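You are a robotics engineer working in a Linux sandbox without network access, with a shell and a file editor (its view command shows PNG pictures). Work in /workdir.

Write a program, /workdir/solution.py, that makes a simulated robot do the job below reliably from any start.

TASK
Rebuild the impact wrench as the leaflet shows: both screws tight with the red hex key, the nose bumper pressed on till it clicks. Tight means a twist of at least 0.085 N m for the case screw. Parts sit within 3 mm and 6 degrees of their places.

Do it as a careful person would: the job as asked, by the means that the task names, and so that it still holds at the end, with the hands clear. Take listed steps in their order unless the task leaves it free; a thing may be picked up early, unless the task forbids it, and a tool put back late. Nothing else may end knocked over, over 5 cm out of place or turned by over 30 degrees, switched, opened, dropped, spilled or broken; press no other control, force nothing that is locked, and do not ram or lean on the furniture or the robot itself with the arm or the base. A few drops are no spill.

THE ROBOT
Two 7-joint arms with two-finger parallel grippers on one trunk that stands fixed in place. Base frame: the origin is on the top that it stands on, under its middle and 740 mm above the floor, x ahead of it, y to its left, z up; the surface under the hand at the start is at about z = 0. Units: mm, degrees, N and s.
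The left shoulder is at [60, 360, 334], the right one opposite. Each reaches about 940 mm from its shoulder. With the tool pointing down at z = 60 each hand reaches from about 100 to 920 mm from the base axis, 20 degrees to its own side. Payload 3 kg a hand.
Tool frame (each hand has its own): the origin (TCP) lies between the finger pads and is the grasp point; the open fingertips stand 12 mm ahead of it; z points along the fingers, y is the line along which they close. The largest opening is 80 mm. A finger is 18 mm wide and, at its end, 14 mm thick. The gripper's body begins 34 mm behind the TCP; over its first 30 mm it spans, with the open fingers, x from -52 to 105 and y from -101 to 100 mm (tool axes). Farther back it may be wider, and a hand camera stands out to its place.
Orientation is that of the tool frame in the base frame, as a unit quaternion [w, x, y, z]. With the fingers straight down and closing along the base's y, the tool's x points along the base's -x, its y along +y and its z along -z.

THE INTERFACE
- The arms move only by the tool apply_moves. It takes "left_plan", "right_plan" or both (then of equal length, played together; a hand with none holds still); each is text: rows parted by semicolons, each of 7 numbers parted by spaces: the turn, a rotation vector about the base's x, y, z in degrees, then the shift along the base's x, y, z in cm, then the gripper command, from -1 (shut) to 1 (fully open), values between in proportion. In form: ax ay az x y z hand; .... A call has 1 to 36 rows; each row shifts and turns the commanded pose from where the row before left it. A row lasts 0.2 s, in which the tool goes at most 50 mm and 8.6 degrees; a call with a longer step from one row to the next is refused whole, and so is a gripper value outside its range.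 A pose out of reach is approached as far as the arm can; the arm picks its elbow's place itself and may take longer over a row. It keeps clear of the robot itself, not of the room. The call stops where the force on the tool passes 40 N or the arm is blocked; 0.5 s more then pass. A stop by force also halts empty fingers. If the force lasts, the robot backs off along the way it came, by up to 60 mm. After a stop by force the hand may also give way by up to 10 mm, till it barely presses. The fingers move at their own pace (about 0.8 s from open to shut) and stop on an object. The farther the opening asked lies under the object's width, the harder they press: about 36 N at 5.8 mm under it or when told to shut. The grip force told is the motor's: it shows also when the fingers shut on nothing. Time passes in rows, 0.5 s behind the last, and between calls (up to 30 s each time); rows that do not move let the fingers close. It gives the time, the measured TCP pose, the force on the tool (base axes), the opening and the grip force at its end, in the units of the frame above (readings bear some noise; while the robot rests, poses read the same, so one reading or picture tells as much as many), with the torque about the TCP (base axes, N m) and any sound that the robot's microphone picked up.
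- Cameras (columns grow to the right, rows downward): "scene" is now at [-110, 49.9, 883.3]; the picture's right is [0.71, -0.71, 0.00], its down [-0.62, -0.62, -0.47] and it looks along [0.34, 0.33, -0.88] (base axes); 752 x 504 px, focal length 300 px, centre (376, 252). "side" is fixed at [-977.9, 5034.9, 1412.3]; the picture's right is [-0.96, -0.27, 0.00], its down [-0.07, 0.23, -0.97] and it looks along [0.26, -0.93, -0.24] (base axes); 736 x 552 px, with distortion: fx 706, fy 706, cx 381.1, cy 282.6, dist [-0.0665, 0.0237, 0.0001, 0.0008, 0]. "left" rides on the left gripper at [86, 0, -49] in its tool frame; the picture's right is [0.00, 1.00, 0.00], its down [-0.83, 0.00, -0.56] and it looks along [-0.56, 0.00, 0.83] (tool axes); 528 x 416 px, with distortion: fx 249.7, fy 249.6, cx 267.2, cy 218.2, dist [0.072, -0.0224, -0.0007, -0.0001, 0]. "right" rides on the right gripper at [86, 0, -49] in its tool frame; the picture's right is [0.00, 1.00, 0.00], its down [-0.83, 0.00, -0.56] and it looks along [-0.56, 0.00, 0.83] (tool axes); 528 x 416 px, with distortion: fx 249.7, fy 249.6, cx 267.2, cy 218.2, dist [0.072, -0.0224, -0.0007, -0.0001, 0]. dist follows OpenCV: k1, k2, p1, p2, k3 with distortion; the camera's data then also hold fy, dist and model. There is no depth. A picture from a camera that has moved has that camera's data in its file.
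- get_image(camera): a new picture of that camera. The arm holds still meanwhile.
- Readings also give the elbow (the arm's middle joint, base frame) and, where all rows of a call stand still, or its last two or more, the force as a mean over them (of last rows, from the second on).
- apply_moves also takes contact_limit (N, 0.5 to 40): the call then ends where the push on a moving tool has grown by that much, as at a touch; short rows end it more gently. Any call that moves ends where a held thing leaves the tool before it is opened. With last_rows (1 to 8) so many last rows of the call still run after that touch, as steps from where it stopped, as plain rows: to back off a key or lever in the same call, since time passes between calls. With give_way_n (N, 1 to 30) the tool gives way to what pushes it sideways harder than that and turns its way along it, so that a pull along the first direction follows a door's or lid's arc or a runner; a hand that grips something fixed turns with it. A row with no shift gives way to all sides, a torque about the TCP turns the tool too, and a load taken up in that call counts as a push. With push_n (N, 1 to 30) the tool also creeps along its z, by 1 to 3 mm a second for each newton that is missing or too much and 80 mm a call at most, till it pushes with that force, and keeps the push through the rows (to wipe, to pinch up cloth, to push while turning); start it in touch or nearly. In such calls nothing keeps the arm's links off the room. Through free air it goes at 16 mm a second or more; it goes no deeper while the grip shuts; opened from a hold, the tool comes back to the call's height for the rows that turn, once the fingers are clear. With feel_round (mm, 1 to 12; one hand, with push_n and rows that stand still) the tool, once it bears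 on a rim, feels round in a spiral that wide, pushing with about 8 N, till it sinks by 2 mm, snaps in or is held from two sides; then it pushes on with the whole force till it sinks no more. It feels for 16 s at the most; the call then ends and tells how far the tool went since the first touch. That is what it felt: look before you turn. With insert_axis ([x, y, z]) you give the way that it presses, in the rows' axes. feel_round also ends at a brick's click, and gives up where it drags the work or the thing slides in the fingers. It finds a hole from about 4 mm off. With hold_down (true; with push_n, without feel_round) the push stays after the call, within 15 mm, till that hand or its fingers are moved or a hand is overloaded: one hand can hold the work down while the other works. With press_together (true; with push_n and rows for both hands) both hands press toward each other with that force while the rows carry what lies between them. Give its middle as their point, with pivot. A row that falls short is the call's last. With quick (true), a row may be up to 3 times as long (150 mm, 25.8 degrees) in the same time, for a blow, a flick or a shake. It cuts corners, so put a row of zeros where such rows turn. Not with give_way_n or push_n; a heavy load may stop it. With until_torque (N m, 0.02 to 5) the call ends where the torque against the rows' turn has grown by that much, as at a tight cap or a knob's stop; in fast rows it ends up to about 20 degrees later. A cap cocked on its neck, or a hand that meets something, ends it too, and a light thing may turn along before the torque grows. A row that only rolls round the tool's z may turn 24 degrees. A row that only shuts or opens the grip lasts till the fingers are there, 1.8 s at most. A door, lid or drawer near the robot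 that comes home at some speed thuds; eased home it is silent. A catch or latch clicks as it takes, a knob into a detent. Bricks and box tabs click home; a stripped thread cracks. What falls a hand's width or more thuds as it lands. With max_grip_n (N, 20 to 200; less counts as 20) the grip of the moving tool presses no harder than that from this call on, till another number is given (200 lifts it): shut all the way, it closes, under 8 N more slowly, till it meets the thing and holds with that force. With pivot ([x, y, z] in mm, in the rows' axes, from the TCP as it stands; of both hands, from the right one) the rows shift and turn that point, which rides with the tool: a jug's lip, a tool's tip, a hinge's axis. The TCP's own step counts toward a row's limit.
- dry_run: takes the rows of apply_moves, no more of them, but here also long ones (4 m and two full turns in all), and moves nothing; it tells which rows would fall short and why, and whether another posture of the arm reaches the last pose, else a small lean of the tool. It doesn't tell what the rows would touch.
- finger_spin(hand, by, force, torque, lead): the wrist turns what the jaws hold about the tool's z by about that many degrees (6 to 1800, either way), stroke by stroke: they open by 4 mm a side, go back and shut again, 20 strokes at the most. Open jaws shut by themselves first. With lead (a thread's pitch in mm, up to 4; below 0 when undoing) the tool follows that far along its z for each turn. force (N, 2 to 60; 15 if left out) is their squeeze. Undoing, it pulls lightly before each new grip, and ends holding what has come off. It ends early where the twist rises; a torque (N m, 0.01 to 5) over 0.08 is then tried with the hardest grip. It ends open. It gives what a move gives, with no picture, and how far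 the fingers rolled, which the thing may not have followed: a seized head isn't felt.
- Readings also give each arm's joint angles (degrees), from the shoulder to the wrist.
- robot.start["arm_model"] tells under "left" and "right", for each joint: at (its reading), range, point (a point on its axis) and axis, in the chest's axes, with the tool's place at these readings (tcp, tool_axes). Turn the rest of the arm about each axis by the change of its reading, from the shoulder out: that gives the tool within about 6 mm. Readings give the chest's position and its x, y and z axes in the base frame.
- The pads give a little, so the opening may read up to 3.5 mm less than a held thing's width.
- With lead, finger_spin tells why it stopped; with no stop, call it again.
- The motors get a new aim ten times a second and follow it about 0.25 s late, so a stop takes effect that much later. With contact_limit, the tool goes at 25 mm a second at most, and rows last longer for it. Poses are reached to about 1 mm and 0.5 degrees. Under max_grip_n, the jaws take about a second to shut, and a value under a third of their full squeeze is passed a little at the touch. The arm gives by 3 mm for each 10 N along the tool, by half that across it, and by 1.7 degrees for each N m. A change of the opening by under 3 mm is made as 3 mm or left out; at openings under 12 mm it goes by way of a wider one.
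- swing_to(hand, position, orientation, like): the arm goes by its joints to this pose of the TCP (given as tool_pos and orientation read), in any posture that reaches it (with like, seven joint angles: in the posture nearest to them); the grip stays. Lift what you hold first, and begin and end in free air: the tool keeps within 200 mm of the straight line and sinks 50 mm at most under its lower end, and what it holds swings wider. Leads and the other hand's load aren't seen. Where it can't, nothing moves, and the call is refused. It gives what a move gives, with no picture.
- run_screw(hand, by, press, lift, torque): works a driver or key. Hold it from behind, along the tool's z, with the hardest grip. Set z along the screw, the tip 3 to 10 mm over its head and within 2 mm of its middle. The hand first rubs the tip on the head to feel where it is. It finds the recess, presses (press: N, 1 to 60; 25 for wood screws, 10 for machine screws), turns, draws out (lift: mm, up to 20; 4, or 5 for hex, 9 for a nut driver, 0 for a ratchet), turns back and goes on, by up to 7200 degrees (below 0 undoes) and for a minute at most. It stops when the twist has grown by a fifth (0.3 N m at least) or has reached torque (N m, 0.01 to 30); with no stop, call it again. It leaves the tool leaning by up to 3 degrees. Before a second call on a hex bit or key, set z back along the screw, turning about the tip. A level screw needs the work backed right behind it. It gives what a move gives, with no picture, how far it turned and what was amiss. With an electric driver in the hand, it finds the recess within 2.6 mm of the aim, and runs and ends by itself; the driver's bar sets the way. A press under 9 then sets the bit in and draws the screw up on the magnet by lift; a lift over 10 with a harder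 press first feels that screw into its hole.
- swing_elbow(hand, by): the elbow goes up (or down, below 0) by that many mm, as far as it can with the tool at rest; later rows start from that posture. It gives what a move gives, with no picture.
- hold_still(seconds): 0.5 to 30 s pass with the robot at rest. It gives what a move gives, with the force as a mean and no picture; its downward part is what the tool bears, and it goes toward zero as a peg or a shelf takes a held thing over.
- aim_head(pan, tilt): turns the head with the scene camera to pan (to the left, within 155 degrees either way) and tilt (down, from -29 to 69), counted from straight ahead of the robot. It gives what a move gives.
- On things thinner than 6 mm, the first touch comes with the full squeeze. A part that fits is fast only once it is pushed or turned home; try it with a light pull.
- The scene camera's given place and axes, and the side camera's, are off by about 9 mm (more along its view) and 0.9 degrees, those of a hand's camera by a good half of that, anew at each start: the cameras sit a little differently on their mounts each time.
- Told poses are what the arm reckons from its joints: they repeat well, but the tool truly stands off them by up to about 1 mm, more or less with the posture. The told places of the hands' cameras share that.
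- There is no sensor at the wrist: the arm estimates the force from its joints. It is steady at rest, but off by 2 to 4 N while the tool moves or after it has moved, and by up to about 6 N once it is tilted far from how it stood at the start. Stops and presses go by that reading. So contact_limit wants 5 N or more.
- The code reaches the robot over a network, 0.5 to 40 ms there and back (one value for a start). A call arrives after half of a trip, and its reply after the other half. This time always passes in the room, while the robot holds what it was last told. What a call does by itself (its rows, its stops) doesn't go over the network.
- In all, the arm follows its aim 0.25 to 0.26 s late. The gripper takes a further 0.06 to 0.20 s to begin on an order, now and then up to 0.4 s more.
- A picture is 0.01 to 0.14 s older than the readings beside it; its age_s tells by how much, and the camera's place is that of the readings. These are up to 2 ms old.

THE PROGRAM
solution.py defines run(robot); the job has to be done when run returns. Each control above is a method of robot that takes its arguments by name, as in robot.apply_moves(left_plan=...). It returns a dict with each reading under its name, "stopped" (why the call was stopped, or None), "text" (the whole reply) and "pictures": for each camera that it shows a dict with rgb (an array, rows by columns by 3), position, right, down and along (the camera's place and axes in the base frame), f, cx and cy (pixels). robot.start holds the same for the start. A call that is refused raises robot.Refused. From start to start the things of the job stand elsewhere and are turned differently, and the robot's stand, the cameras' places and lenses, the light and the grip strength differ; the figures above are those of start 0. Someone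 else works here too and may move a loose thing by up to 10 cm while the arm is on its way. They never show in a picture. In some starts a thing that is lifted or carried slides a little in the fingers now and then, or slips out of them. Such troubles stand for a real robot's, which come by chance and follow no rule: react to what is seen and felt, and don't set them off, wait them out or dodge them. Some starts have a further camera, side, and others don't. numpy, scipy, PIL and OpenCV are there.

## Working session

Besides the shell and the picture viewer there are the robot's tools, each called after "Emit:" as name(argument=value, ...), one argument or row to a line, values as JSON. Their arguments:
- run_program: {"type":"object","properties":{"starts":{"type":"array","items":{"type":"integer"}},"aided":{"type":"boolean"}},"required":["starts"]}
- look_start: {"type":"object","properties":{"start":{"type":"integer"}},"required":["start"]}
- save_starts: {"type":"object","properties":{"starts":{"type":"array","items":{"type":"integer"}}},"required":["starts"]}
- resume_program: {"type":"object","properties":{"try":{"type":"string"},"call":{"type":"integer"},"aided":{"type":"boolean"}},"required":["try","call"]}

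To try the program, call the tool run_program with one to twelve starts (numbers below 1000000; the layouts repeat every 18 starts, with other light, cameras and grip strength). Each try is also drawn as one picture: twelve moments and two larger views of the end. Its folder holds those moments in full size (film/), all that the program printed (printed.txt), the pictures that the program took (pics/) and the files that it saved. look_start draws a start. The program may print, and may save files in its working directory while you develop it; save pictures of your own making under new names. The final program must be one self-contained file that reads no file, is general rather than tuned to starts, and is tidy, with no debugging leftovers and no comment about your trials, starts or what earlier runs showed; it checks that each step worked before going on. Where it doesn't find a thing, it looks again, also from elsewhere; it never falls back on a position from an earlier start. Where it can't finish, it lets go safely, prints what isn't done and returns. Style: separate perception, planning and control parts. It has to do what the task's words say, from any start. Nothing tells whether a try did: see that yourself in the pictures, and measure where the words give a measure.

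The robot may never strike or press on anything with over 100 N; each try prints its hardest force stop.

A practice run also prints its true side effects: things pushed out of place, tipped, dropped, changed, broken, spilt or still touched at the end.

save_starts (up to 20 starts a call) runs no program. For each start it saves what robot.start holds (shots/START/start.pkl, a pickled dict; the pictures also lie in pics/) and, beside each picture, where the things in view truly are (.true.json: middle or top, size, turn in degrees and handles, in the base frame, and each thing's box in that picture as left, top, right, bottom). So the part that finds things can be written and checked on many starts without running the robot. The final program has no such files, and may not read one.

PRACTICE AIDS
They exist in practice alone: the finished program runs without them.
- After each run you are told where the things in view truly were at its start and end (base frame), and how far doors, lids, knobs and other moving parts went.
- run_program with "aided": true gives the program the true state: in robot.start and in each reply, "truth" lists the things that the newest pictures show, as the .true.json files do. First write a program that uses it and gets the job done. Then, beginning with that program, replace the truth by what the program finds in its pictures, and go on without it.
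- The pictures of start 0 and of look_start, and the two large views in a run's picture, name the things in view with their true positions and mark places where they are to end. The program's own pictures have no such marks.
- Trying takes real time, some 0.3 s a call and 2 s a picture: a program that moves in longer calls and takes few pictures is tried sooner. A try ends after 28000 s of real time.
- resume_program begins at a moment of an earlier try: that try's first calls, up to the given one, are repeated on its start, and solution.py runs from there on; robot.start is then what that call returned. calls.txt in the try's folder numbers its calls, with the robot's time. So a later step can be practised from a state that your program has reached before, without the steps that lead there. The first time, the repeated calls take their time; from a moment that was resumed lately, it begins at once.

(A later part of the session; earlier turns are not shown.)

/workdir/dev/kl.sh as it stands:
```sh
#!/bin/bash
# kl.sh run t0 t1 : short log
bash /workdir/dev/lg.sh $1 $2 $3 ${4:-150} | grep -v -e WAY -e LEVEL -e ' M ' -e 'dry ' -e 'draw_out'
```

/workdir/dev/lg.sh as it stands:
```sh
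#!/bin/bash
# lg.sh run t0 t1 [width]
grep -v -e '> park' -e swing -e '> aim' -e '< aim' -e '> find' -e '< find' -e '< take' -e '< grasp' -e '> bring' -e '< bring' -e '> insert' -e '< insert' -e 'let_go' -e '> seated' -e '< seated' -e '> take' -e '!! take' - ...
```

Emit:
run_program(
  starts=[122,123,137,139],
  aided=true,
)

```text
start 122: the program did not end by itself; ended at 27254 s after 10518 calls; force stops 0; side effects: none; picture: runs/051_start122/film.png
truly, at the start (base frame, mm): planet gear middle [352.0, -137.0, 5.0], turned 46.0 degrees; planet gear middle [403.0, 374.0, 5.0], turned 177.0 degrees; planet gear middle [460.0, 177.0, 5.0], turned -77.0 degrees; ring gear spindle middle [396.0, -48.0, 34.0], turned -23.0 degrees; spring seat middle [205.0, 315.0, 6.0], turned -49.0 degrees; hammer spring middle [475.0, 262.0, 11.0], turned -60.0 degrees; striking hammer middle [247.0, 229.0, 13.0], turned -87.0 degrees; square drive anvil middle [337.0, 175.0, 25.0], turned -20.0 degrees; thrust washer middle [290.0, -75.0, 14.0], turned -90.0 degrees; hammer case middle [153.0, -23.0, 46.0], turned 111.0 degrees; case screw middle [225.0, -135.0, 40.0], turned -90.0 degrees; case screw middle [225.0, -185.0, 40.0], turned -90.0 degrees; nose bumper middle [179.0, 93.0, 6.0], turned -162.0 degrees; leaflet middle [634.0, 129.0, 133.0], turned -96.0 degrees; red hex key middle [225.0, -260.0, 62.0], turned 0.0 degrees
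truly, at the end (base frame, mm): planet gear middle [278.0, 62.0, 75.0], turned -57.0 degrees; planet gear middle [278.0, 38.0, 75.0], turned 73.0 degrees; planet gear middle [298.0, 50.0, 75.0], turned -92.0 degrees; ring gear spindle middle [284.0, 50.0, 104.0], turned -69.0 degrees; spring seat middle [284.0, 50.0, 92.0], turned -34.0 degrees; hammer spring middle [284.0, 49.0, 100.0], turned 135.0 degrees; striking hammer middle [284.0, 50.0, 125.0], turned -91.0 degrees; square drive anvil middle [284.0, 50.0, 155.0], turned -91.0 degrees; thrust washer middle [285.0, 50.0, 140.0], turned -177.0 degrees; hammer case middle [285.0, 50.0, 116.0], turned 90.0 degrees; case screw middle [285.0, 9.0, 105.0], turned -141.0 degrees; case screw middle [285.0, 91.0, 105.0], turned -90.0 degrees; nose bumper middle [179.0, 93.0, 6.0], turned -162.0 degrees; red hex key middle [298.0, -119.0, 8.0], turned 122.0 degrees; leaflet middle [634.0, 129.0, 133.0], turned -96.0 degrees
 is not to be seen
t18971 #7336 Trouble the red hex key is not to be seen
t19159 #7412 Trouble the red hex key is not to be seen
t19356 #7487 Trouble the red hex key is not to be seen
t19557 #7565 Trouble the red hex key is not to be seen
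t19752 #7640 Trouble the red hex key is not to be seen
t19951 #7715 Trouble the red hex key is not to be seen
t20142 #7791 Trouble the red hex key is not to be seen
t20331 #7867 Trouble the red hex key is not to be seen
t20331 #7867 Trouble the red hex key is not to be seen
t20528 #7943 Trouble the red hex key is not to be seen
t20726 #8019 Trouble the red hex key is not to be seen
t20911 #8095 Trouble the red hex key is not to be seen
t21104 #8171 Trouble the red hex key is not to be seen
t21304 #8246 Trouble the red hex key is not to be seen
t21504 #8322 Trouble the red hex key is not to be seen
t21709 #8400 Trouble the red hex key is not to be seen
t21909 #8476 Trouble the red hex key is not to be seen
t22108 #8551 Trouble the red hex key is not to be seen
t22304 #8626 Trouble the red hex key is not to be seen
t22504 #8702 Trouble the red hex key is not to be seen
t22699 #8778 Trouble the red hex key is not to be seen
t22699 #8778 Trouble the red hex key is not to be seen
t22896 #8854 Trouble the red hex key is not to be seen
t23094 #8929 Trouble the red hex key is not to be seen
t23287 #9004 Trouble the red hex key is not to be seen
t23486 #9079 Trouble the red hex key is not to be seen
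t23678 #9154 Trouble the red hex key is not to be seen
t23879 #9229 Trouble the red hex key is not to be seen
t24074 #9305 Trouble the red hex key is not to be seen
t24277 #9381 Trouble the red hex key is not to be seen
t24481 #9457 Trouble the red hex key is not to be seen
t24683 #9535 Trouble the red hex key is not to be seen
t24891 #9611 Trouble the red hex key is not to be seen
t25093 #9687 Trouble the red hex key is not to be seen
t25093 #9687 Trouble the red hex key is not to be seen
t25296 #9762 Trouble the red hex key is not to be seen
t25502 #9837 Trouble the red hex key is not to be seen
t25698 #9913 Trouble the red hex key is not to be seen
t25894 #9989 Trouble the red hex key is not to be seen
t26085 #10065 Trouble the red hex key is not to be seen
t26279 #10140 Trouble the red hex key is not to be seen
t26473 #10215 Trouble the red hex key is not to be seen
t26675 #10291 Trouble the red hex key is not to be seen
t26865 #10367 Trouble the red hex key is not to be seen
t27057 #10442 Trouble the red hex key is not to be seen

start 123: the program ran to its end; ended at 15236 s after 6557 calls; force stops 0; side effects: none; picture: runs/051_start123/film.png
truly, at the start (base frame, mm): planet gear middle [164.0, 170.0, 5.0], turned 9.0 degrees; planet gear middle [527.0, -54.0, 5.0], turned 62.0 degrees; planet gear middle [286.0, 190.0, 5.0], turned -177.0 degrees; ring gear spindle middle [193.0, -236.0, 35.0], turned -10.0 degrees; spring seat middle [513.0, 134.0, 6.0], turned 171.0 degrees; hammer spring middle [195.0, 57.0, 11.0], turned -115.0 degrees; striking hammer middle [366.0, 66.0, 13.0], turned -76.0 degrees; square drive anvil middle [447.0, 50.0, 25.0], turned -8.0 degrees; thrust washer middle [290.0, -225.0, 14.0], turned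 -90.0 degrees; hammer case middle [155.0, -111.0, 46.0], turned 70.0 degrees; case screw middle [225.0, -285.0, 40.0], turned -90.0 degrees; nose bumper middle [352.0, -245.0, 6.0], turned -119.0 degrees; red hex key middle [225.0, -410.0, 62.0], turned 0.0 degrees; leaflet middle [660.0, -168.0, 133.0], turned -90.0 degrees
truly, at the end (base frame, mm): planet gear middle [278.0, -111.0, 75.0], turned -51.0 degrees; planet gear middle [298.0, -100.0, 75.0], turned 73.0 degrees; planet gear middle [279.0, -88.0, 75.0], turned -162.0 degrees; ring gear spindle middle [285.0, -99.0, 104.0], turned 96.0 degrees; spring seat middle [285.0, -99.0, 92.0], turned -25.0 degrees; hammer spring middle [284.0, -98.0, 100.0], turned -145.0 degrees; striking hammer middle [285.0, -99.0, 125.0], turned -90.0 degrees; square drive anvil middle [285.0, -99.0, 155.0], turned 88.0 degrees; thrust washer middle [285.0, -99.0, 140.0], turned 13.0 degrees; hammer case middle [285.0, -99.0, 116.0], turned 90.0 degrees; case screw middle [285.0, -59.0, 105.0], turned -78.0 degrees; case screw middle [285.0, -141.0, 105.0], turned 119.0 degrees; nose bumper middle [352.0, -245.0, 6.0], turned -119.0 degrees; cross plate middle [235.0, 1044.0, 29.0], turned -90.0 degrees; cross plate middle [235.0, 1088.0, 29.0], turned -90.0 degrees
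key is not to be seen
t7860 #3976 Trouble the red hex key is not to be seen
t8050 #4044 Trouble the red hex key is not to be seen
t8241 #4112 Trouble the red hex key is not to be seen
t8241 #4112 Trouble the red hex key is not to be seen
t8431 #4179 Trouble the red hex key is not to be seen
t8624 #4246 Trouble the red hex key is not to be seen
t8818 #4314 Trouble the red hex key is not to be seen
t9009 #4382 Trouble the red hex key is not to be seen
t9201 #4449 Trouble the red hex key is not to be seen
t9399 #4516 Trouble the red hex key is not to be seen
t9589 #4584 Trouble the red hex key is not to be seen
t9779 #4651 Trouble the red hex key is not to be seen
t9973 #4718 Trouble the red hex key is not to be seen
t10170 #4785 Trouble the red hex key is not to be seen
t10367 #4853 Trouble the red hex key is not to be seen
t10572 #4924 Trouble the red hex key is not to be seen
t10572 #4924 Trouble the red hex key is not to be seen
t10766 #4992 Trouble the red hex key is not to be seen
t10959 #5060 Trouble the red hex key is not to be seen
t11156 #5128 Trouble the red hex key is not to be seen
t11350 #5196 Trouble the red hex key is not to be seen
t11542 #5264 Trouble the red hex key is not to be seen
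t11737 #5332 Trouble the red hex key is not to be seen
t11928 #5400 Trouble the red hex key is not to be seen
t12117 #5468 Trouble the red hex key is not to be seen
t12312 #5537 Trouble the red hex key is not to be seen
t12503 #5605 Trouble the red hex key is not to be seen
t12691 #5672 Trouble the red hex key is not to be seen
t12886 #5740 Trouble the red hex key is not to be seen
t12886 #5740 Trouble the red hex key is not to be seen
t13080 #5808 Trouble the red hex key is not to be seen
t13277 #5876 Trouble the red hex key is not to be seen
t13469 #5944 Trouble the red hex key is not to be seen
t13661 #6012 Trouble the red hex key is not to be seen
t13856 #6080 Trouble the red hex key is not to be seen
t14056 #6148 Trouble the red hex key is not to be seen
t14245 #6215 Trouble the red hex key is not to be seen
t14428 #6283 Trouble the red hex key is not to be seen
t14625 #6351 Trouble the red hex key is not to be seen
t14816 #6419 Trouble the red hex key is not to be seen
t15008 #6486 Trouble the red hex key is not to be seen
t15205 #6554 Trouble the red hex key is not to be seen
t15205 #6554 Trouble the red hex key is not to be seen
t15205 #6554 Trouble the red hex key is not to be seen
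Stopped because the red hex key is not to be seen. Not done: key test.

start 137: the program did not end by itself; ended at 24484 s after 8840 calls; force stops 2, the hardest at 46 N; side effects: none; picture: runs/051_start137/film.png
truly, at the start (base frame, mm): planet gear middle [179.0, 88.0, 5.0], turned -167.0 degrees; planet gear middle [374.0, 430.0, 5.0], turned 151.0 degrees; planet gear middle [419.0, 537.0, 5.0], turned -86.0 degrees; ring gear spindle middle [233.0, 499.0, 34.0], turned 161.0 degrees; spring seat middle [540.0, 426.0, 6.0], turned -71.0 degrees; hammer spring middle [442.0, 413.0, 11.0], turned -170.0 degrees; striking hammer middle [236.0, 314.0, 13.0], turned 144.0 degrees; square drive anvil middle [317.0, 337.0, 25.0], turned 120.0 degrees; thrust washer middle [290.0, 75.0, 14.0], turned -90.0 degrees; hammer case middle [373.0, -26.0, 46.0], turned -123.0 degrees; case screw middle [225.0, 15.0, 40.0], turned -90.0 degrees; case screw middle [225.0, -35.0, 40.0], turned -90.0 degrees; nose bumper middle [137.0, -58.0, 6.0], turned -41.0 degrees; leaflet middle [599.0, 152.0, 133.0], turned -88.0 degrees; red hex key middle [225.0, -110.0, 62.0], turned 0.0 degrees
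truly, at the end (base frame, mm): planet gear middle [299.0, 200.0, 75.0], turned -152.0 degrees; planet gear middle [278.0, 212.0, 75.0], turned 147.0 degrees; planet gear middle [278.0, 188.0, 75.0], turned -70.0 degrees; ring gear spindle middle [285.0, 200.0, 104.0], turned 62.0 degrees; spring seat middle [285.0, 200.0, 92.0], turned 169.0 degrees; hammer spring middle [285.0, 200.0, 100.0], turned -155.0 degrees; striking hammer middle [285.0, 200.0, 125.0], turned -90.0 degrees; square drive anvil middle [285.0, 200.0, 155.0], turned 90.0 degrees; thrust washer middle [285.0, 200.0, 140.0], turned -150.0 degrees; hammer case middle [285.0, 201.0, 116.0], turned -91.0 degrees; case screw middle [285.0, 241.0, 105.0], turned -105.0 degrees; case screw middle [285.0, 159.0, 105.0], turned -150.0 degrees; nose bumper middle [137.0, -58.0, 6.0], turned -41.0 degrees
ex key is not to be seen
t15583 #5699 Trouble the red hex key is not to be seen
t15796 #5776 Trouble the red hex key is not to be seen
t16010 #5852 Trouble the red hex key is not to be seen
t16010 #5852 Trouble the red hex key is not to be seen
t16236 #5934 Trouble the red hex key is not to be seen
t16450 #6010 Trouble the red hex key is not to be seen
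t16668 #6086 Trouble the red hex key is not to be seen
t16884 #6162 Trouble the red hex key is not to be seen
t17098 #6238 Trouble the red hex key is not to be seen
t17310 #6314 Trouble the red hex key is not to be seen
t17530 #6390 Trouble the red hex key is not to be seen
t17742 #6466 Trouble the red hex key is not to be seen
t17952 #6542 Trouble the red hex key is not to be seen
t18165 #6618 Trouble the red hex key is not to be seen
t18377 #6694 Trouble the red hex key is not to be seen
t18592 #6771 Trouble the red hex key is not to be seen
t18592 #6771 Trouble the red hex key is not to be seen
t18806 #6847 Trouble the red hex key is not to be seen
t19027 #6924 Trouble the red hex key is not to be seen
t19242 #7000 Trouble the red hex key is not to be seen
t19458 #7076 Trouble the red hex key is not to be seen
t19679 #7152 Trouble the red hex key is not to be seen
t19896 #7228 Trouble the red hex key is not to be seen
t20114 #7304 Trouble the red hex key is not to be seen
t20332 #7381 Trouble the red hex key is not to be seen
t20545 #7457 Trouble the red hex key is not to be seen
t20764 #7534 Trouble the red hex key is not to be seen
t20983 #7610 Trouble the red hex key is not to be seen
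t21201 #7686 Trouble the red hex key is not to be seen
t21201 #7686 Trouble the red hex key is not to be seen
t21426 #7767 Trouble the red hex key is not to be seen
t21656 #7849 Trouble the red hex key is not to be seen
t21879 #7927 Trouble the red hex key is not to be seen
t22097 #8003 Trouble the red hex key is not to be seen
t22314 #8079 Trouble the red hex key is not to be seen
t22534 #8155 Trouble the red hex key is not to be seen
t22753 #8231 Trouble the red hex key is not to be seen
t22972 #8307 Trouble the red hex key is not to be seen
t23192 #8383 Trouble the red hex key is not to be seen
t23407 #8459 Trouble the red hex key is not to be seen
t23622 #8535 Trouble the red hex key is not to be seen
t23846 #8615 Trouble the red hex key is not to be seen
t23846 #8615 Trouble the red hex key is not to be seen
t24064 #8693 Trouble the red hex key is not to be seen
t24277 #8769 Trouble the red hex key is not to be seen

start 139: the program ran to its end; ended at 6009 s after 4164 calls; force stops 0; side effects: none; picture: runs/051_start139/film.png
truly, at the start (base frame, mm): planet gear middle [233.0, 81.0, 5.0], turned -104.0 degrees; ring gear spindle middle [172.0, -183.0, 34.0], turned 107.0 degrees; spring seat middle [90.0, 175.0, 6.0], turned -9.0 degrees; hammer spring middle [360.0, 279.0, 11.0], turned -112.0 degrees; striking hammer middle [338.0, 142.0, 13.0], turned -111.0 degrees; square drive anvil middle [247.0, 140.0, 25.0], turned 41.0 degrees; thrust washer middle [290.0, -225.0, 14.0], turned -90.0 degrees; hammer case middle [435.0, -348.0, 46.0], turned -98.0 degrees; nose bumper middle [322.0, -384.0, 6.0], turned -34.0 degrees; leaflet middle [620.0, -132.0, 133.0], turned -93.0 degrees; red hex key middle [225.0, -410.0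, 62.0], turned 0.0 degrees
truly, at the end (base frame, mm): ring gear spindle middle [285.0, -99.0, 104.0], turned 62.0 degrees; striking hammer middle [285.0, -99.0, 125.0], turned -94.0 degrees; square drive anvil middle [285.0, -99.0, 155.0], turned 86.0 degrees; hammer case middle [285.0, -99.0, 116.0], turned -90.0 degrees; nose bumper middle [322.0, -384.0, 6.0], turned -34.0 degrees; red hex key middle [259.0, 82.0, 8.0], turned 179.0 degrees
x key could not be passed on
t5002 #3485 Trouble the fallen red hex key could not be passed on
t5002 #3485 Trouble the fallen red hex key could not be passed on
t5046 #3518 Trouble the fallen red hex key could not be passed on
t5095 #3551 Trouble the fallen red hex key could not be passed on
t5142 #3585 Trouble the fallen red hex key could not be passed on
t5188 #3618 Trouble the fallen red hex key could not be passed on
t5238 #3651 Trouble the fallen red hex key could not be passed on
t5284 #3684 Trouble the fallen red hex key could not be passed on
t5331 #3717 Trouble the fallen red hex key could not be passed on
t5379 #3750 Trouble the fallen red hex key could not be passed on
t5426 #3783 Trouble the fallen red hex key could not be passed on
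t5426 #3783 Trouble could not bring the fallen red hex key to its place
t5426 #3783 Trouble there is no free place for the fallen red hex key
t5438 #3788 Gone the fallen red hex key does not stay where it is meant to be
t5477 #3811 Trouble the fallen red hex key could not be passed on
t5528 #3844 Trouble the fallen red hex key could not be passed on
t5528 #3844 Trouble the fallen red hex key could not be passed on
t5575 #3877 Trouble the fallen red hex key could not be passed on
t5625 #3910 Trouble the fallen red hex key could not be passed on
t5673 #3943 Trouble the fallen red hex key could not be passed on
t5722 #3976 Trouble the fallen red hex key could not be passed on
t5772 #4009 Trouble the fallen red hex key could not be passed on
t5820 #4042 Trouble the fallen red hex key could not be passed on
t5820 #4042 Trouble could not bring the fallen red hex key to its place
t5820 #4042 Trouble there is no free place for the fallen red hex key
t5836 #4051 Gone the fallen red hex key does not stay where it is meant to be
t5852 #4061 Gone the fallen red hex key does not stay where it is meant to be
t5883 #4082 Trouble the fallen red hex key could not be passed on
t5932 #4115 Trouble the fallen red hex key could not be passed on
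t5932 #4115 Trouble could not bring the fallen red hex key to its place
t5932 #4115 Trouble there is no free place for the fallen red hex key
t5948 #4124 Gone the fallen red hex key does not stay where it is meant to be
t5985 #4145 Trouble the fallen red hex key could not be passed on
t5985 #4145 Trouble the fallen red hex key could not be passed on
t5985 #4145 Trouble the fallen red hex key could not be passed on
Stopped because the fallen red hex key could not be passed on. Not done: key test.
```

```bash
cd /workdir; du -sh runs/051*; for s in 122 123 137 139; do echo == $s; cut -c1-110 runs/051_start$s/printed.txt | awk '{k=$0; sub(/^t[0-9]+ #[0-9]+ /,"",k); if(k==p){n++} else {if(n)print "   x"n; n=0; print}; p=k}' | head -32; done
```

```text
2.9G	runs/051_start122
1.5G	runs/051_start123
2.5G	runs/051_start137
607M	runs/051_start139
== 122
t93 #53 Gone the planet gear does not stay where it is meant to be
t385 #289 Gone the thrust washer does not stay where it is meant to be
t559 DROP at <267.1 -42.9 307.6 y168.5 t0.3>
t559 #419 Gone the red hex key does not stay where it is meant to be
t636 #454 Trouble could not bring the red hex key to its place
   x1
t656 #469 Gone the red hex key does not stay where it is meant to be
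t688 #484 Trouble the fingers did not get round the fallen red hex key
t706 #492 Gone the fallen red hex key does not stay where it is meant to be
t768 #526 Trouble could not bring the red hex key to its place
   x1
t773 #533 Gone the red hex key does not stay where it is meant to be
t786 #541 Trouble there is no room for the hand round the fallen red hex key
t874 #579 Trouble the fingers did not get round the fallen red hex key
   x1
t900 #596 Trouble there is no room for the hand round the fallen red hex key
   x1
t1063 #655 Gone the fallen red hex key does not stay where it is meant to be
t1068 #658 Trouble there is no room for the hand round the fallen red hex key
t1158 #689 Gone the fallen red hex key does not stay where it is meant to be
t1158 #689 Trouble the fallen red hex key does not stay where it is meant to be
t1304 #741 Gone the fallen red hex key does not stay where it is meant to be
   x1
t1752 #903 Trouble the red hex key is not to be seen
   x5
t2935 #1337 Gone the fallen red hex key does not stay where it is meant to be
t2940 #1340 Trouble there is no room for the hand round the fallen red hex key
t3145 #1416 Trouble the red hex key is not to be seen
== 123
t560 DROP at <264.8 -176.8 313.0 y-174.4 t0.4>
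t560 #419 Gone the red hex key does not stay where it is meant to be
t660 #460 Trouble the fallen red hex key could not be passed on
   x4
t1094 #663 Trouble could not bring the fallen red hex key to its place
t1142 #694 Trouble the fallen red hex key could not be passed on
   x5
t1356 #827 Trouble could not bring the fallen red hex key to its place
t1356 #827 Trouble there is no free place for the fallen red hex key
t1374 #836 Gone the fallen red hex key does not stay where it is meant to be
t1409 #857 Trouble the fallen red hex key could not be passed on
   x6
t1693 #1055 Trouble could not bring the fallen red hex key to its place
t1693 #1055 Trouble there is no free place for the fallen red hex key
t1711 #1064 Gone the fallen red hex key does not stay where it is meant to be
t1747 #1085 Trouble the fallen red hex key could not be passed on
   x4
t1890 #1185 Trouble could not bring the fallen red hex key to its place
t1890 #1185 Trouble there is no free place for the fallen red hex key
t1906 #1194 Gone the fallen red hex key does not stay where it is meant to be
t1942 #1217 Trouble the fallen red hex key could not be passed on
   x8
t2318 #1483 Trouble could not bring the fallen red hex key to its place
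t2318 #1483 Trouble there is no free place for the fallen red hex key
t2333 #1492 Gone the fallen red hex key does not stay where it is meant to be
t2368 #1513 Trouble the fallen red hex key could not be passed on
t2368 #1513 Trouble could not bring the fallen red hex key to its place
t2368 #1513 Trouble there is no free place for the fallen red hex key
t2385 #1522 Gone the fallen red hex key does not stay where it is meant to be
t2385 #1522 Trouble the fallen red hex key does not stay where it is meant to be
t2478 #1565 Trouble the fallen red hex key could not be passed on
   x10
== 137
t360 #225 Gone the striking hammer does not stay where it is meant to be
   x1
t584 #407 Gone the case screw does not stay where it is meant to be
t632 #432 Trouble the right arm was stopped: stopped (right hand): the force on the tool passed its limit at 4
t672 DROP at <290.7 187.0 324.7 y-175.8 t0.5>
t672 #460 Gone the red hex key does not stay where it is meant to be
t707 #482 Gone the fallen red hex key does not stay where it is meant to be
   x1
t804 key home
t831 DROP at <285.0 113.0 326.3 y178.1 t0.3>
t831 #562 Gone the red hex key does not stay where it is meant to be
t854 #575 Trouble the fingers did not get round the fallen red hex key
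t862 #578 Gone the fallen red hex key does not stay where it is meant to be
t877 #584 Trouble there is no room for the hand round the fallen red hex key
   x1
t1249 #711 Trouble the red hex key is not to be seen
t1359 #756 Trouble there is no room for the hand round the fallen red hex key
t1620 #834 Trouble the red hex key is not to be seen
   x10
t3709 #1565 Trouble there is no room for the hand round the fallen red hex key
t3958 #1643 Trouble the red hex key is not to be seen
   x38
t11834 #4387 Gone the fallen red hex key does not stay where it is meant to be
t12293 #4552 Trouble the red hex key is not to be seen
== 139
t539 DROP at <273.5 -215.1 303.4 y-162.4 t0.6>
t539 #416 Gone the red hex key does not stay where it is meant to be
t575 #437 Trouble the fallen red hex key could not be passed on
t575 #437 Trouble could not bring the fallen red hex key to its place
t575 #437 Trouble there is no free place for the fallen red hex key
t592 #446 Gone the fallen red hex key does not stay where it is meant to be
   x1
t638 #476 Trouble the fallen red hex key could not be passed on
   x1
t717 #536 Gone the fallen red hex key does not stay where it is meant to be
   x1
t762 #568 Trouble the fallen red hex key could not be passed on
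t775 #576 Gone the fallen red hex key does not stay where it is meant to be
t812 #599 Trouble the fallen red hex key could not be passed on
   x2
t874 #640 Gone the fallen red hex key does not stay where it is meant to be
t919 #665 Trouble the fallen red hex key could not be passed on
   x1
t998 #723 Trouble the fingers did not get round the fallen red hex key
t1030 #741 Trouble the fallen red hex key could not be passed on
   x4
t1227 #874 Trouble could not bring the fallen red hex key to its place
t1227 #874 Trouble there is no free place for the fallen red hex key
t1244 #883 Gone the fallen red hex key does not stay where it is meant to be
t1281 #904 Trouble the fallen red hex key could not be passed on
   x2
t1388 #975 Gone the fallen red hex key does not stay where it is meant to be
t1388 #975 Trouble the fallen red hex key does not stay where it is meant to be
t1471 #1013 Trouble the fingers did not get round the fallen red hex key
   x2
t1529 #1049 Gone the fallen red hex key does not stay where it is meant to be
t1562 #1070 Trouble the fallen red hex key could not be passed on
```

```bash
cd /workdir && for d in runs/051*; do for f in $d/*.pkl; do n=$(basename $f | cut -d_ -f1); [ $((10#$n)) -gt 1000 ] && echo $f; done | xargs rm -f; head -6000 $d/log.txt > $d/l && mv $d/l $d/log.txt; done; du -sh runs; sync; bash dev/kl.sh 051_start139 539 640 140 | head -60
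```

```text
8.0G	runs
539 #416 l <273.5 -215.1 303.4 y-162.4 t0.6> F [1.9 -1.6 -0.1] gap 21.1 heard: thud, thud
539 > search <273.5 -215.1 303.4 y-162.4 t0.6>
544 #418 l <310.9 -237.1 250.4 y-30.2 t34.1> F [2.7 0 1.5] gap 80 
544 TRUE KEY [429, -239, 8] -128 90
544 STOCK + key<422.5 -233.8 0 y141.8 t0> 
544 > return_key
544 > grasp key<422.5 -233.8 0 y141.8 t0> Reach(left <422.5 -233.8 13 y-38.2 t0> hover119 c19 q[59 39 -1 92 1 49 20.])
551 #421 l <422.1 -234.2 132 y-38 t0.3> F [0 -2 0.7] gap 33.9 
551 TRUE KEY [429, -239, 8] -128 90
553 #423 l <424.5 -234 53.2 y-38.5 t0.4> F [2.2 -0.4 1.3] gap 33.9 
555 #426 l <424.1 -233.6 12.2 y-38.5 t0.4> F [0.7 -1.1 2.3] gap 33.9 {cl: 8} 
557 #427 l <424.2 -233.6 12.2 y-39 t0.4> F [0.7 -0.9 2.2] gap 3.5 
557 #428 l <424.3 -232.7 16.7 y-39 t0.4> F [0.4 -0.9 -1.6] gap 3.5 
559 #430 l <424 -231.8 131.7 y-39 t0.4> F [0.9 -0.7 0.2] gap 3.5 
559 > pass_over left
569 #435 r <380.4 -37.8 403.4 y-47 t20.2> F [-1.8 1.7 0.8] gap 30.8 
573 #436 r <380.2 -9.2 326.4 y-46.9 t20> F [-1.6 1.2 2.1] gap 30.8 {cl: 8} T (hand on the other arm)
574 #437 r <380 -38 403.3 y-46.2 t19.7> F [-0.8 1.3 0.1] gap 30.8 
574 !! pass_over Trouble('the fallen red hex key could not be passed on')
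574 !! return_key Trouble('the fallen red hex key could not be passed on')
574 > put left seat<424.3 -234.2 0 y141.4 t0>
574 !! bring Trouble('could not bring the fallen red hex key to its place')
574 !! insert Trouble('could not bring the fallen red hex key to its place')
574 !! put Trouble('could not bring the fallen red hex key to its place')
574 > set_down left None
574 !! set_down Trouble('there is no free place for the fallen red hex key')
574 > lay_down left
588 #442 l <260.1 90.5 12.9 y-90 t0.1> F [0.9 -1.1 1.6] gap 3.5 {cl: 6} 
589 #443 l <260.1 90.6 12.8 y-90 t0.1> F [1 -1.1 2.1] gap 13.7 
590 #444 l <260.1 90.5 28.2 y-90 t0.1> F [1.1 -1.1 -0.7] gap 13.7 
591 #446 l <259.4 90.5 137.7 y-90 t0.2> F [0.5 -0.4 -1.2] gap 13.7 
591 !! lay_down Gone('the fallen red hex key does not stay where it is meant to be')
591 > search <260 90 0 y0 t0>
595 #448 l <303.2 89.7 251.2 y-0.1 t34.1> F [1.3 0.1 -0.3] gap 80 
595 TRUE KEY [260, 83, 8] -180 90
595 STOCK + key<261.2 114.4 0 y88.7 t0> 
595 > return_key
595 > grasp key<261.2 114.4 0 y88.7 t0> Reach(left <261.2 114.4 72 y-91.3 t0> hover65 c28 q[52 -15 -1 171 -1 24 -40.])
603 #451 l <261.1 114.4 136.9 y-91.5 t0.1> F [1.6 -1.2 0.4] gap 30.8 
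603 TRUE KEY [260, 83, 8] -180 90
605 #453 l <263.2 113.7 112.3 y-91.9 t0.4> F [0.1 -0.8 1.1] gap 30.8 
605 TRUE KEY [260, 83, 8] -180 90
605 STOCK + key<260.1 90.1 0 y90.2 t0> 
607 #456 l <263 113.9 132.2 y-91.9 t0.4> F [0.1 0.3 -1 ] gap 30.8 
607 !! return_key Gone('the fallen red hex key does not stay where it is meant to be')
608 #458 l <263 113.7 142.2 y-91.9 t0.4> F [1.5 -1.4 -1.8] gap 30.8 
608 > search <263.1 113.4 0 y87.9 t0>
608 > return_key
608 > grasp key<260.1 90.1 0 y90.2 t0> Reach(left <260.1 90.1 13 y-89.8 t0> hover119 c22 q[52 -11 2 168 1 23 -37.])
612 #460 l <260.5 90 132.1 y-89.8 t0.2> F [1.9 0.6 0.5] gap 33.5 
612 TRUE KEY [260, 83, 8] -180 90
614 #462 l <260.7 90.4 52.2 y-89.7 t0.1> F [1.5 0 1 ] gap 33.5 
616 #465 l <259.9 89.7 12.9 y-89.8 t0.1> F [1.4 -1.4 1.3] gap 33.5 {cl: 8} 
617 #466 l <259.9 89.7 12.9 y-89.8 t0.1> F [1.4 -1.5 1.5] gap 3.9 
618 #467 l <259.7 89.9 17.8 y-89.8 t0.3> F [0 -1.7 -0.6] gap 3.9 
620 #469 l <259.5 89.9 133.2 y-89.8 t0.3> F [2.4 -1 -3.1] gap 3.9 
620 > pass_over left
631 #474 r <379.9 -38.1 404.1 y-46.4 t20> F [-1.2 1 1.5] gap 30.8 
635 #475 r <380 -9.1 324.9 y-47.1 t20.1> F [-1.5 1.1 2.4] gap 30.8 {cl: 8} T (hand on the other arm)
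638 #476 r <380.2 -37.2 402.7 y-46.6 t19.8> F [-1.7 1.2 2.2] gap 30.8 
```

```bash
cd /workdir && bash dev/kl.sh 051_start122 559 660 140 | head -50; grep 'TRUE KEY' runs/051*/log.txt | awk '{$2="";print}' | sed 's/runs.051_//; s/.log.txt://' | awk '{k=$0; sub(/^[^K]*KEY/,"",k); if(k!=p)print; p=k}' | cut -c1-90 | head -50
```

```text
559 #419 l <267.1 -42.9 307.6 y168.5 t0.3> F [0.5 -1.1 -0.3] gap 21.1 heard: thud
559 > search <267.1 -42.9 307.6 y168.5 t0.3>
564 #421 l <267.4 -86 250.7 y-89.9 t34.4> F [-1.3 1.2 -1.6] gap 79.9 
564 TRUE KEY [225, -53, 58] 78 180
564 STOCK + key<223.6 -52.3 0 y168.1 t0> 
564 > return_key
564 > grasp key<223.6 -52.3 0 y168.1 t0> Reach(left <221.1 -51.8 94.6 y168.1 t24> hover71 c119 q[53 -3 21 154 -50 26 -73.])
576 #424 l <192.6 -46 159.9 y168.1 t24> F [2.2 -1.4 0.4] gap 22.4 
576 TRUE KEY [225, -53, 58] 78 180
577 #426 l <202.9 -48.4 136.7 y168.5 t24.1> F [2.3 2.9 2.6] gap 22.4 
580 #429 l <222.7 -52.4 95.1 y168.6 t23.9> F [2.2 -0.7 -0.1] gap 22.4 {cl: 8} 
581 #430 l <222.7 -52.3 95.2 y168.6 t23.9> F [2.2 -0.8 0 ] gap 4.8 
582 #431 l <222.4 -52.2 100 y168.6 t23.9> F [1.2 -1.5 -2.6] gap 4.8 
584 #433 l <222.8 -52.3 215.6 y168.6 t23.8> F [1.1 0.6 -2.5] gap 4.8 
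584 > pass_over left
602 #442 r <479.5 -103.5 337.7 y-0.1 t70.1> F [-1.2 0.6 0.3] gap 30.6 
607 #443 r <480.1 0.4 300 y-0.8 t70> F [-1.4 0 -0.8] gap 30.6 {cl: 8} 
609 #444 r <480 0.2 299.5 y0.6 t70.1> F [-1.5 -0.4 -0.8] gap 14.3 
610 #445 l <480 86.1 270.5 y-89.7 t86.2> F [6 -1 -2.2] gap 21.8 
612 #446 l <479.9 176.1 276.5 y-89.7 t86.2> F [5.8 -1.2 -1 ] gap 21.8 
612 < pass_over right
635 !! bring Trouble('could not bring the red hex key to its place')
635 !! insert Trouble('could not bring the red hex key to its place')
635 !! return_key Trouble('could not bring the red hex key to its place')
635 > set_down right None
635 > put right seat<224.4 -135.1 4 y149.9 t0>
637 #456 r <224.5 -135.3 211.1 y149.9 t0.4> F [0.4 1.1 -0.2] gap 14.3 
638 !! bring Trouble('could not bring the red hex key to its place')
638 !! insert Trouble('could not bring the red hex key to its place')
638 !! put Trouble('could not bring the red hex key to its place')
638 !! set_down Trouble('could not bring the red hex key to its place')
638 > lay_down right
644 #460 r <289.4 240.1 154.7 y0.3 t0.5> F [0.7 -1.5 0.3] gap 14.3 
652 #465 r <289.6 240.6 110.6 y0 t0.1> F [-0.5 -1 1 ] gap 14.3 {cl: 6} T
654 #466 r <289.6 240.1 110.5 y0 t0.1> F [-0.4 -0.5 0.4] gap 23.1 
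655 #467 r <289.8 239.9 125.3 y0 t0.1> F [-0.6 0.1 -2.4] gap 23.1 
655 #469 r <289.6 239.7 151.7 y0 t0.1> F [-0.4 0.6 -0.4] gap 23.1 heard: thud
655 !! lay_down Gone('the red hex key does not stay where it is meant to be')
655 > search <290 240 0 y0 t0>
659 #471 r <333 239.8 251.5 y-0.1 t34.1> F [-0.8 0.5 -1.8] gap 79.9 
659 TRUE KEY [330, 163, 8] -96 90
659 STOCK + key<337.6 162.8 0 y-6 t0> 
659 > return_key
659 > grasp key<337.6 162.8 0 y-6 t0> Reach(right <335.4 165.5 15.6 y129 t24> hover119 c137 q[71 34 1 101 -24 61 -43.])
start122  TRUE KEY [225.0, -53.0, 58.0] 78.0 180
start122  TRUE KEY [330.0, 163.0, 8.0] -96.0 90
start122  TRUE KEY [334.0, 172.0, 8.0] -118.0 90
start122  TRUE KEY [299.0, -119.0, 8.0] 122.0 90
start122  TRUE KEY [298.0, -119.0, 8.0] 122.0 90
start123  TRUE KEY [224.0, -286.0, 62.0] 0.0 2
start123  TRUE KEY [-13.0, -160.0, 8.0] 115.0 90
start123  TRUE KEY [-13.0, -160.0, 8.0] 114.0 90
start123  TRUE KEY [-18.0, -162.0, 8.0] 114.0 90
start123  TRUE KEY [-18.0, -163.0, 8.0] 114.0 90
start123  TRUE KEY [-18.0, -162.0, 8.0] 114.0 90
start1231035.3  KEY [-18.0, -161.0, 8.0] 113.0 90
start1231114.6  KEY [282.0, 120.0, 8.0] 90.0 90
start1231166.5  KEY [283.0, 119.0, 8.0] 90.0 90
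start1231220.2  KEY [284.0, 119.0, 8.0] 90.0 90
start1231274.5  KEY [283.0, 119.0, 8.0] 90.0 90
start1231328.8  KEY [284.0, 119.0, 8.0] 90.0 90
start1231377.3  KEY [299.0, 120.0, 8.0] -90.0 90
start1231433.1  KEY [299.0, 120.0, 8.0] -89.0 90
start1231481.0  KEY [296.0, 120.0, 8.0] -89.0 90
start1231574.5  KEY [296.0, 119.0, 8.0] -89.0 90
start1231668.8  KEY [295.0, 119.0, 8.0] -89.0 90
start1231714.6  KEY [298.0, 121.0, 8.0] -90.0 90
start1231770.0  KEY [297.0, 121.0, 8.0] -90.0 90
start1231864.8  KEY [296.0, 121.0, 8.0] -89.0 90
start1231910.1  KEY [298.0, 120.0, 8.0] -90.0 90
start1231966.6  KEY [296.0, 120.0, 8.0] -90.0 90
start1232061.0  KEY [295.0, 121.0, 8.0] -90.0 90
start1232107.8  KEY [295.0, 120.0, 8.0] -91.0 90
start1232155.2  KEY [292.0, 120.0, 8.0] -90.0 90
start1232248.6  KEY [291.0, 120.0, 8.0] -90.0 90
start1232293.8  KEY [289.0, 120.0, 8.0] -90.0 90
start1232336.5  KEY [300.0, 120.0, 8.0] -90.0 90
start1232501.2  KEY [300.0, 121.0, 8.0] -89.0 90
start1232547.7  KEY [300.0, 122.0, 8.0] -90.0 90
start1232595.2  KEY [299.0, 123.0, 8.0] -90.0 90
start1232643.6  KEY [299.0, 125.0, 8.0] -90.0 90
start1232689.2  KEY [299.0, 126.0, 8.0] -90.0 90
start1232733.9  KEY [298.0, 127.0, 8.0] -89.0 90
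start1232781.3  KEY [298.0, 128.0, 8.0] -89.0 90
start1232827.9  KEY [297.0, 129.0, 8.0] -89.0 90
start1232875.5  KEY [297.0, 130.0, 8.0] -89.0 90
start1232921.3  KEY [296.0, 131.0, 8.0] -89.0 90
start1233005.3  KEY [207.0, 90.0, 8.0] -90.0 90
start1233086.8  KEY [207.0, 91.0, 8.0] -90.0 90
start1233136.4  KEY [207.0, 92.0, 8.0] -89.0 90
start1233159.7  KEY [207.0, 93.0, 8.0] -89.0 90
start1233208.0  KEY [206.0, 90.0, 8.0] -90.0 90
start1233264.8  KEY [206.0, 91.0, 8.0] -90.0 90
start1233311.3  KEY [206.0, 92.0, 8.0] -90.0 90
```

```bash
cd /workdir && awk '$1>=612 && $1<=639' runs/051_start122/log.txt | grep -v -e measure | sed 's/  */ /g; s/\.0\b//g' | cut -c1-250 | head -50; ls runs/051_start122/04[0-9]*
```

```text
 612.7 #446 apply l <479.9 176.1 276.5 y-89.7 t86.2> F [ 5.8 -1.2 -1. ] gap 21.8 
 612.7 < pass_over right
 612.7 > insert right seat<224.4 -135.1 4 y149.9 t0>
 612.7 > bring right seat<224.4 -135.1 4 y149.9 t0>
 622.1 #447 swing l <289.5 146.2 225.8 y-127.5 t89.2> F [ 3.5 -1. -1.6] gap 21.8 dq1 
 623.6 #448 swing l <163.4 194.4 270.7 y167.3 t67.5> F [ 6.3 1.6 -4.9] gap 21.8 dq1 
 625.2 #449 swing l <321.1 185.3 263.3 y-141.5 t85.6> F [ 4.2 0.8 -1.3] gap 21.8 dq1 
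 626.9 #450 swing l <336.7 43.4 484.8 y-133.7 t48.7> F [ 2.2 -0.5 -1.3] gap 21.8 dq2 
 629.6 #451 swing l <475 505.3 528 y-55.8 t29.3> F [ 1.4 -1.8 2.3] gap 21.8 dq0 
 632.2 #452 swing l <125.9 900.8 411.3 y17.3 t20.5> F [ 3. -1. 0.7] gap 21.8 dq1 
 632.2 WAY 1 [-21. 4. 31. 25. -60. 62. -65.]
 632.2 LEVEL None 1 dq65
 635.7 #453 swing r <224.4 -135.4 211.3 y149.9 t0.4> F [0.3 1.1 0. ] gap 14.3 dq1 
 635.7 #454 dry right hand would fall short: row 3 (row 3: the arm would meet the robot's body; short by 20 mm and 0 degrees; another posture of the arm reaches the last pose)
 635.7 !! bring Trouble('could not bring the red hex key to its place')
 635.7 !! insert Trouble('could not bring the red hex key to its place')
 635.7 !! take_fallen Trouble('could not bring the red hex key to its place')
 635.7 !! return_key Trouble('could not bring the red hex key to its place')
 635.7 > set_down right None
 635.7 > put right seat<224.4 -135.1 4 y149.9 t0>
 635.7 > insert right seat<224.4 -135.1 4 y149.9 t0>
 635.7 > bring right seat<224.4 -135.1 4 y149.9 t0>
 635.7 WAY 1 [ 1. -1. -1. -0. -1. 1. 1.]
 635.7 LEVEL 1 1 dq1
 637.7 #456 apply r <224.5 -135.3 211.1 y149.9 t0.4> F [ 0.4 1.1 -0.2] gap 14.3 
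 637.7 WAY 1 [ 1. -1. -1. -0. -1. 1. 1.]
 638.5 #457 swing r <224.5 -135.4 211.1 y149.9 t0.4> F [0.5 0.6 0.3] gap 14.3 dq3 
 638.5 #458 dry right hand would fall short: row 3 (row 3: the arm would meet the robot's body; short by 22 mm and 0 degrees; another posture of the arm reaches the last pose)
 638.5 !! bring Trouble('could not bring the red hex key to its place')
 638.5 !! insert Trouble('could not bring the red hex key to its place')
 638.5 !! put Trouble('could not bring the red hex key to its place')
 638.5 !! set_down Trouble('could not bring the red hex key to its place')
 638.5 > lay_down right
 638.5 WAY 1 [-27. 87. 53. -65. 52. -18. 128.]
 638.5 LEVEL 9 1 dq128
runs/051_start122/0404_seated.pkl
runs/051_start122/0408_find_key.pkl
runs/051_start122/0410_find_key.pkl
runs/051_start122/0422_search.pkl
runs/051_start122/0425_find_key.pkl
runs/051_start122/0427_find_key.pkl
runs/051_start122/0472_search.pkl
runs/051_start122/0475_find_key.pkl
runs/051_start122/0477_find_key.pkl
runs/051_start122/0490_find_key.pkl
```

```bash
cd /workdir && ls && wc -l src/*.py && cat dev/mk.sh && cat dev/ed.py && ls runs | tail -5 && df -h /workdir | tail -1
```

```text
dev
m.png
m0.png
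m1.png
m2.png
pics
runs
shots
solution.py
src
start0
   106 src/a_head.py
   297 src/b_parts.py
   185 src/b_shapes.py
   201 src/c_eyes.py
   292 src/c_vision.py
   743 src/d_plan.py
   144 src/e_ctrl.py
   512 src/f_work.py
  2480 total
#!/bin/bash
# mk.sh [extra...] : traced build
cd /workdir; cat src/a_head.py src/b_shapes.py src/b_parts.py src/c_vision.py src/c_eyes.py src/d_plan.py src/e_ctrl.py src/f_work.py dev/trace.py $(for e in "$@"; do echo dev/$e.py; done) > solution.py; python3 -c "import ast;ast.parse(open('solution.py').read())"
V='/workdir/src/c_vision.py'; Y='/workdir/src/c_eyes.py'; W='/workdir/src/f_work.py'; C='/workdir/src/e_ctrl.py'; P='/workdir/src/d_plan.py'; B='/workdir/src/b_parts.py'; S='/workdir/src/b_shapes.py'; A='/workdir/src/a_head.py'; T='/workdir/dev/trace.py'
def sub(f,a,b,n=1):
    s=open(f).read(); assert s.count(a)>=1,(f,a); open(f,'w').write(s.replace(a,b) if n==0 else s.replace(a,b,n))
def span(f,a,z,b):
    """replace from a up to (not including) z; z None = to the end"""
    s=open(f).read(); i=s.index(a); j=len(s) if z is None else s.index(z,i+1); open(f,'w').write(s[:i]+b+s[j:])
050_start119
051_start122
051_start123
051_start137
051_start139
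/dev/vda        252G  9.6G   72G  12% /
```

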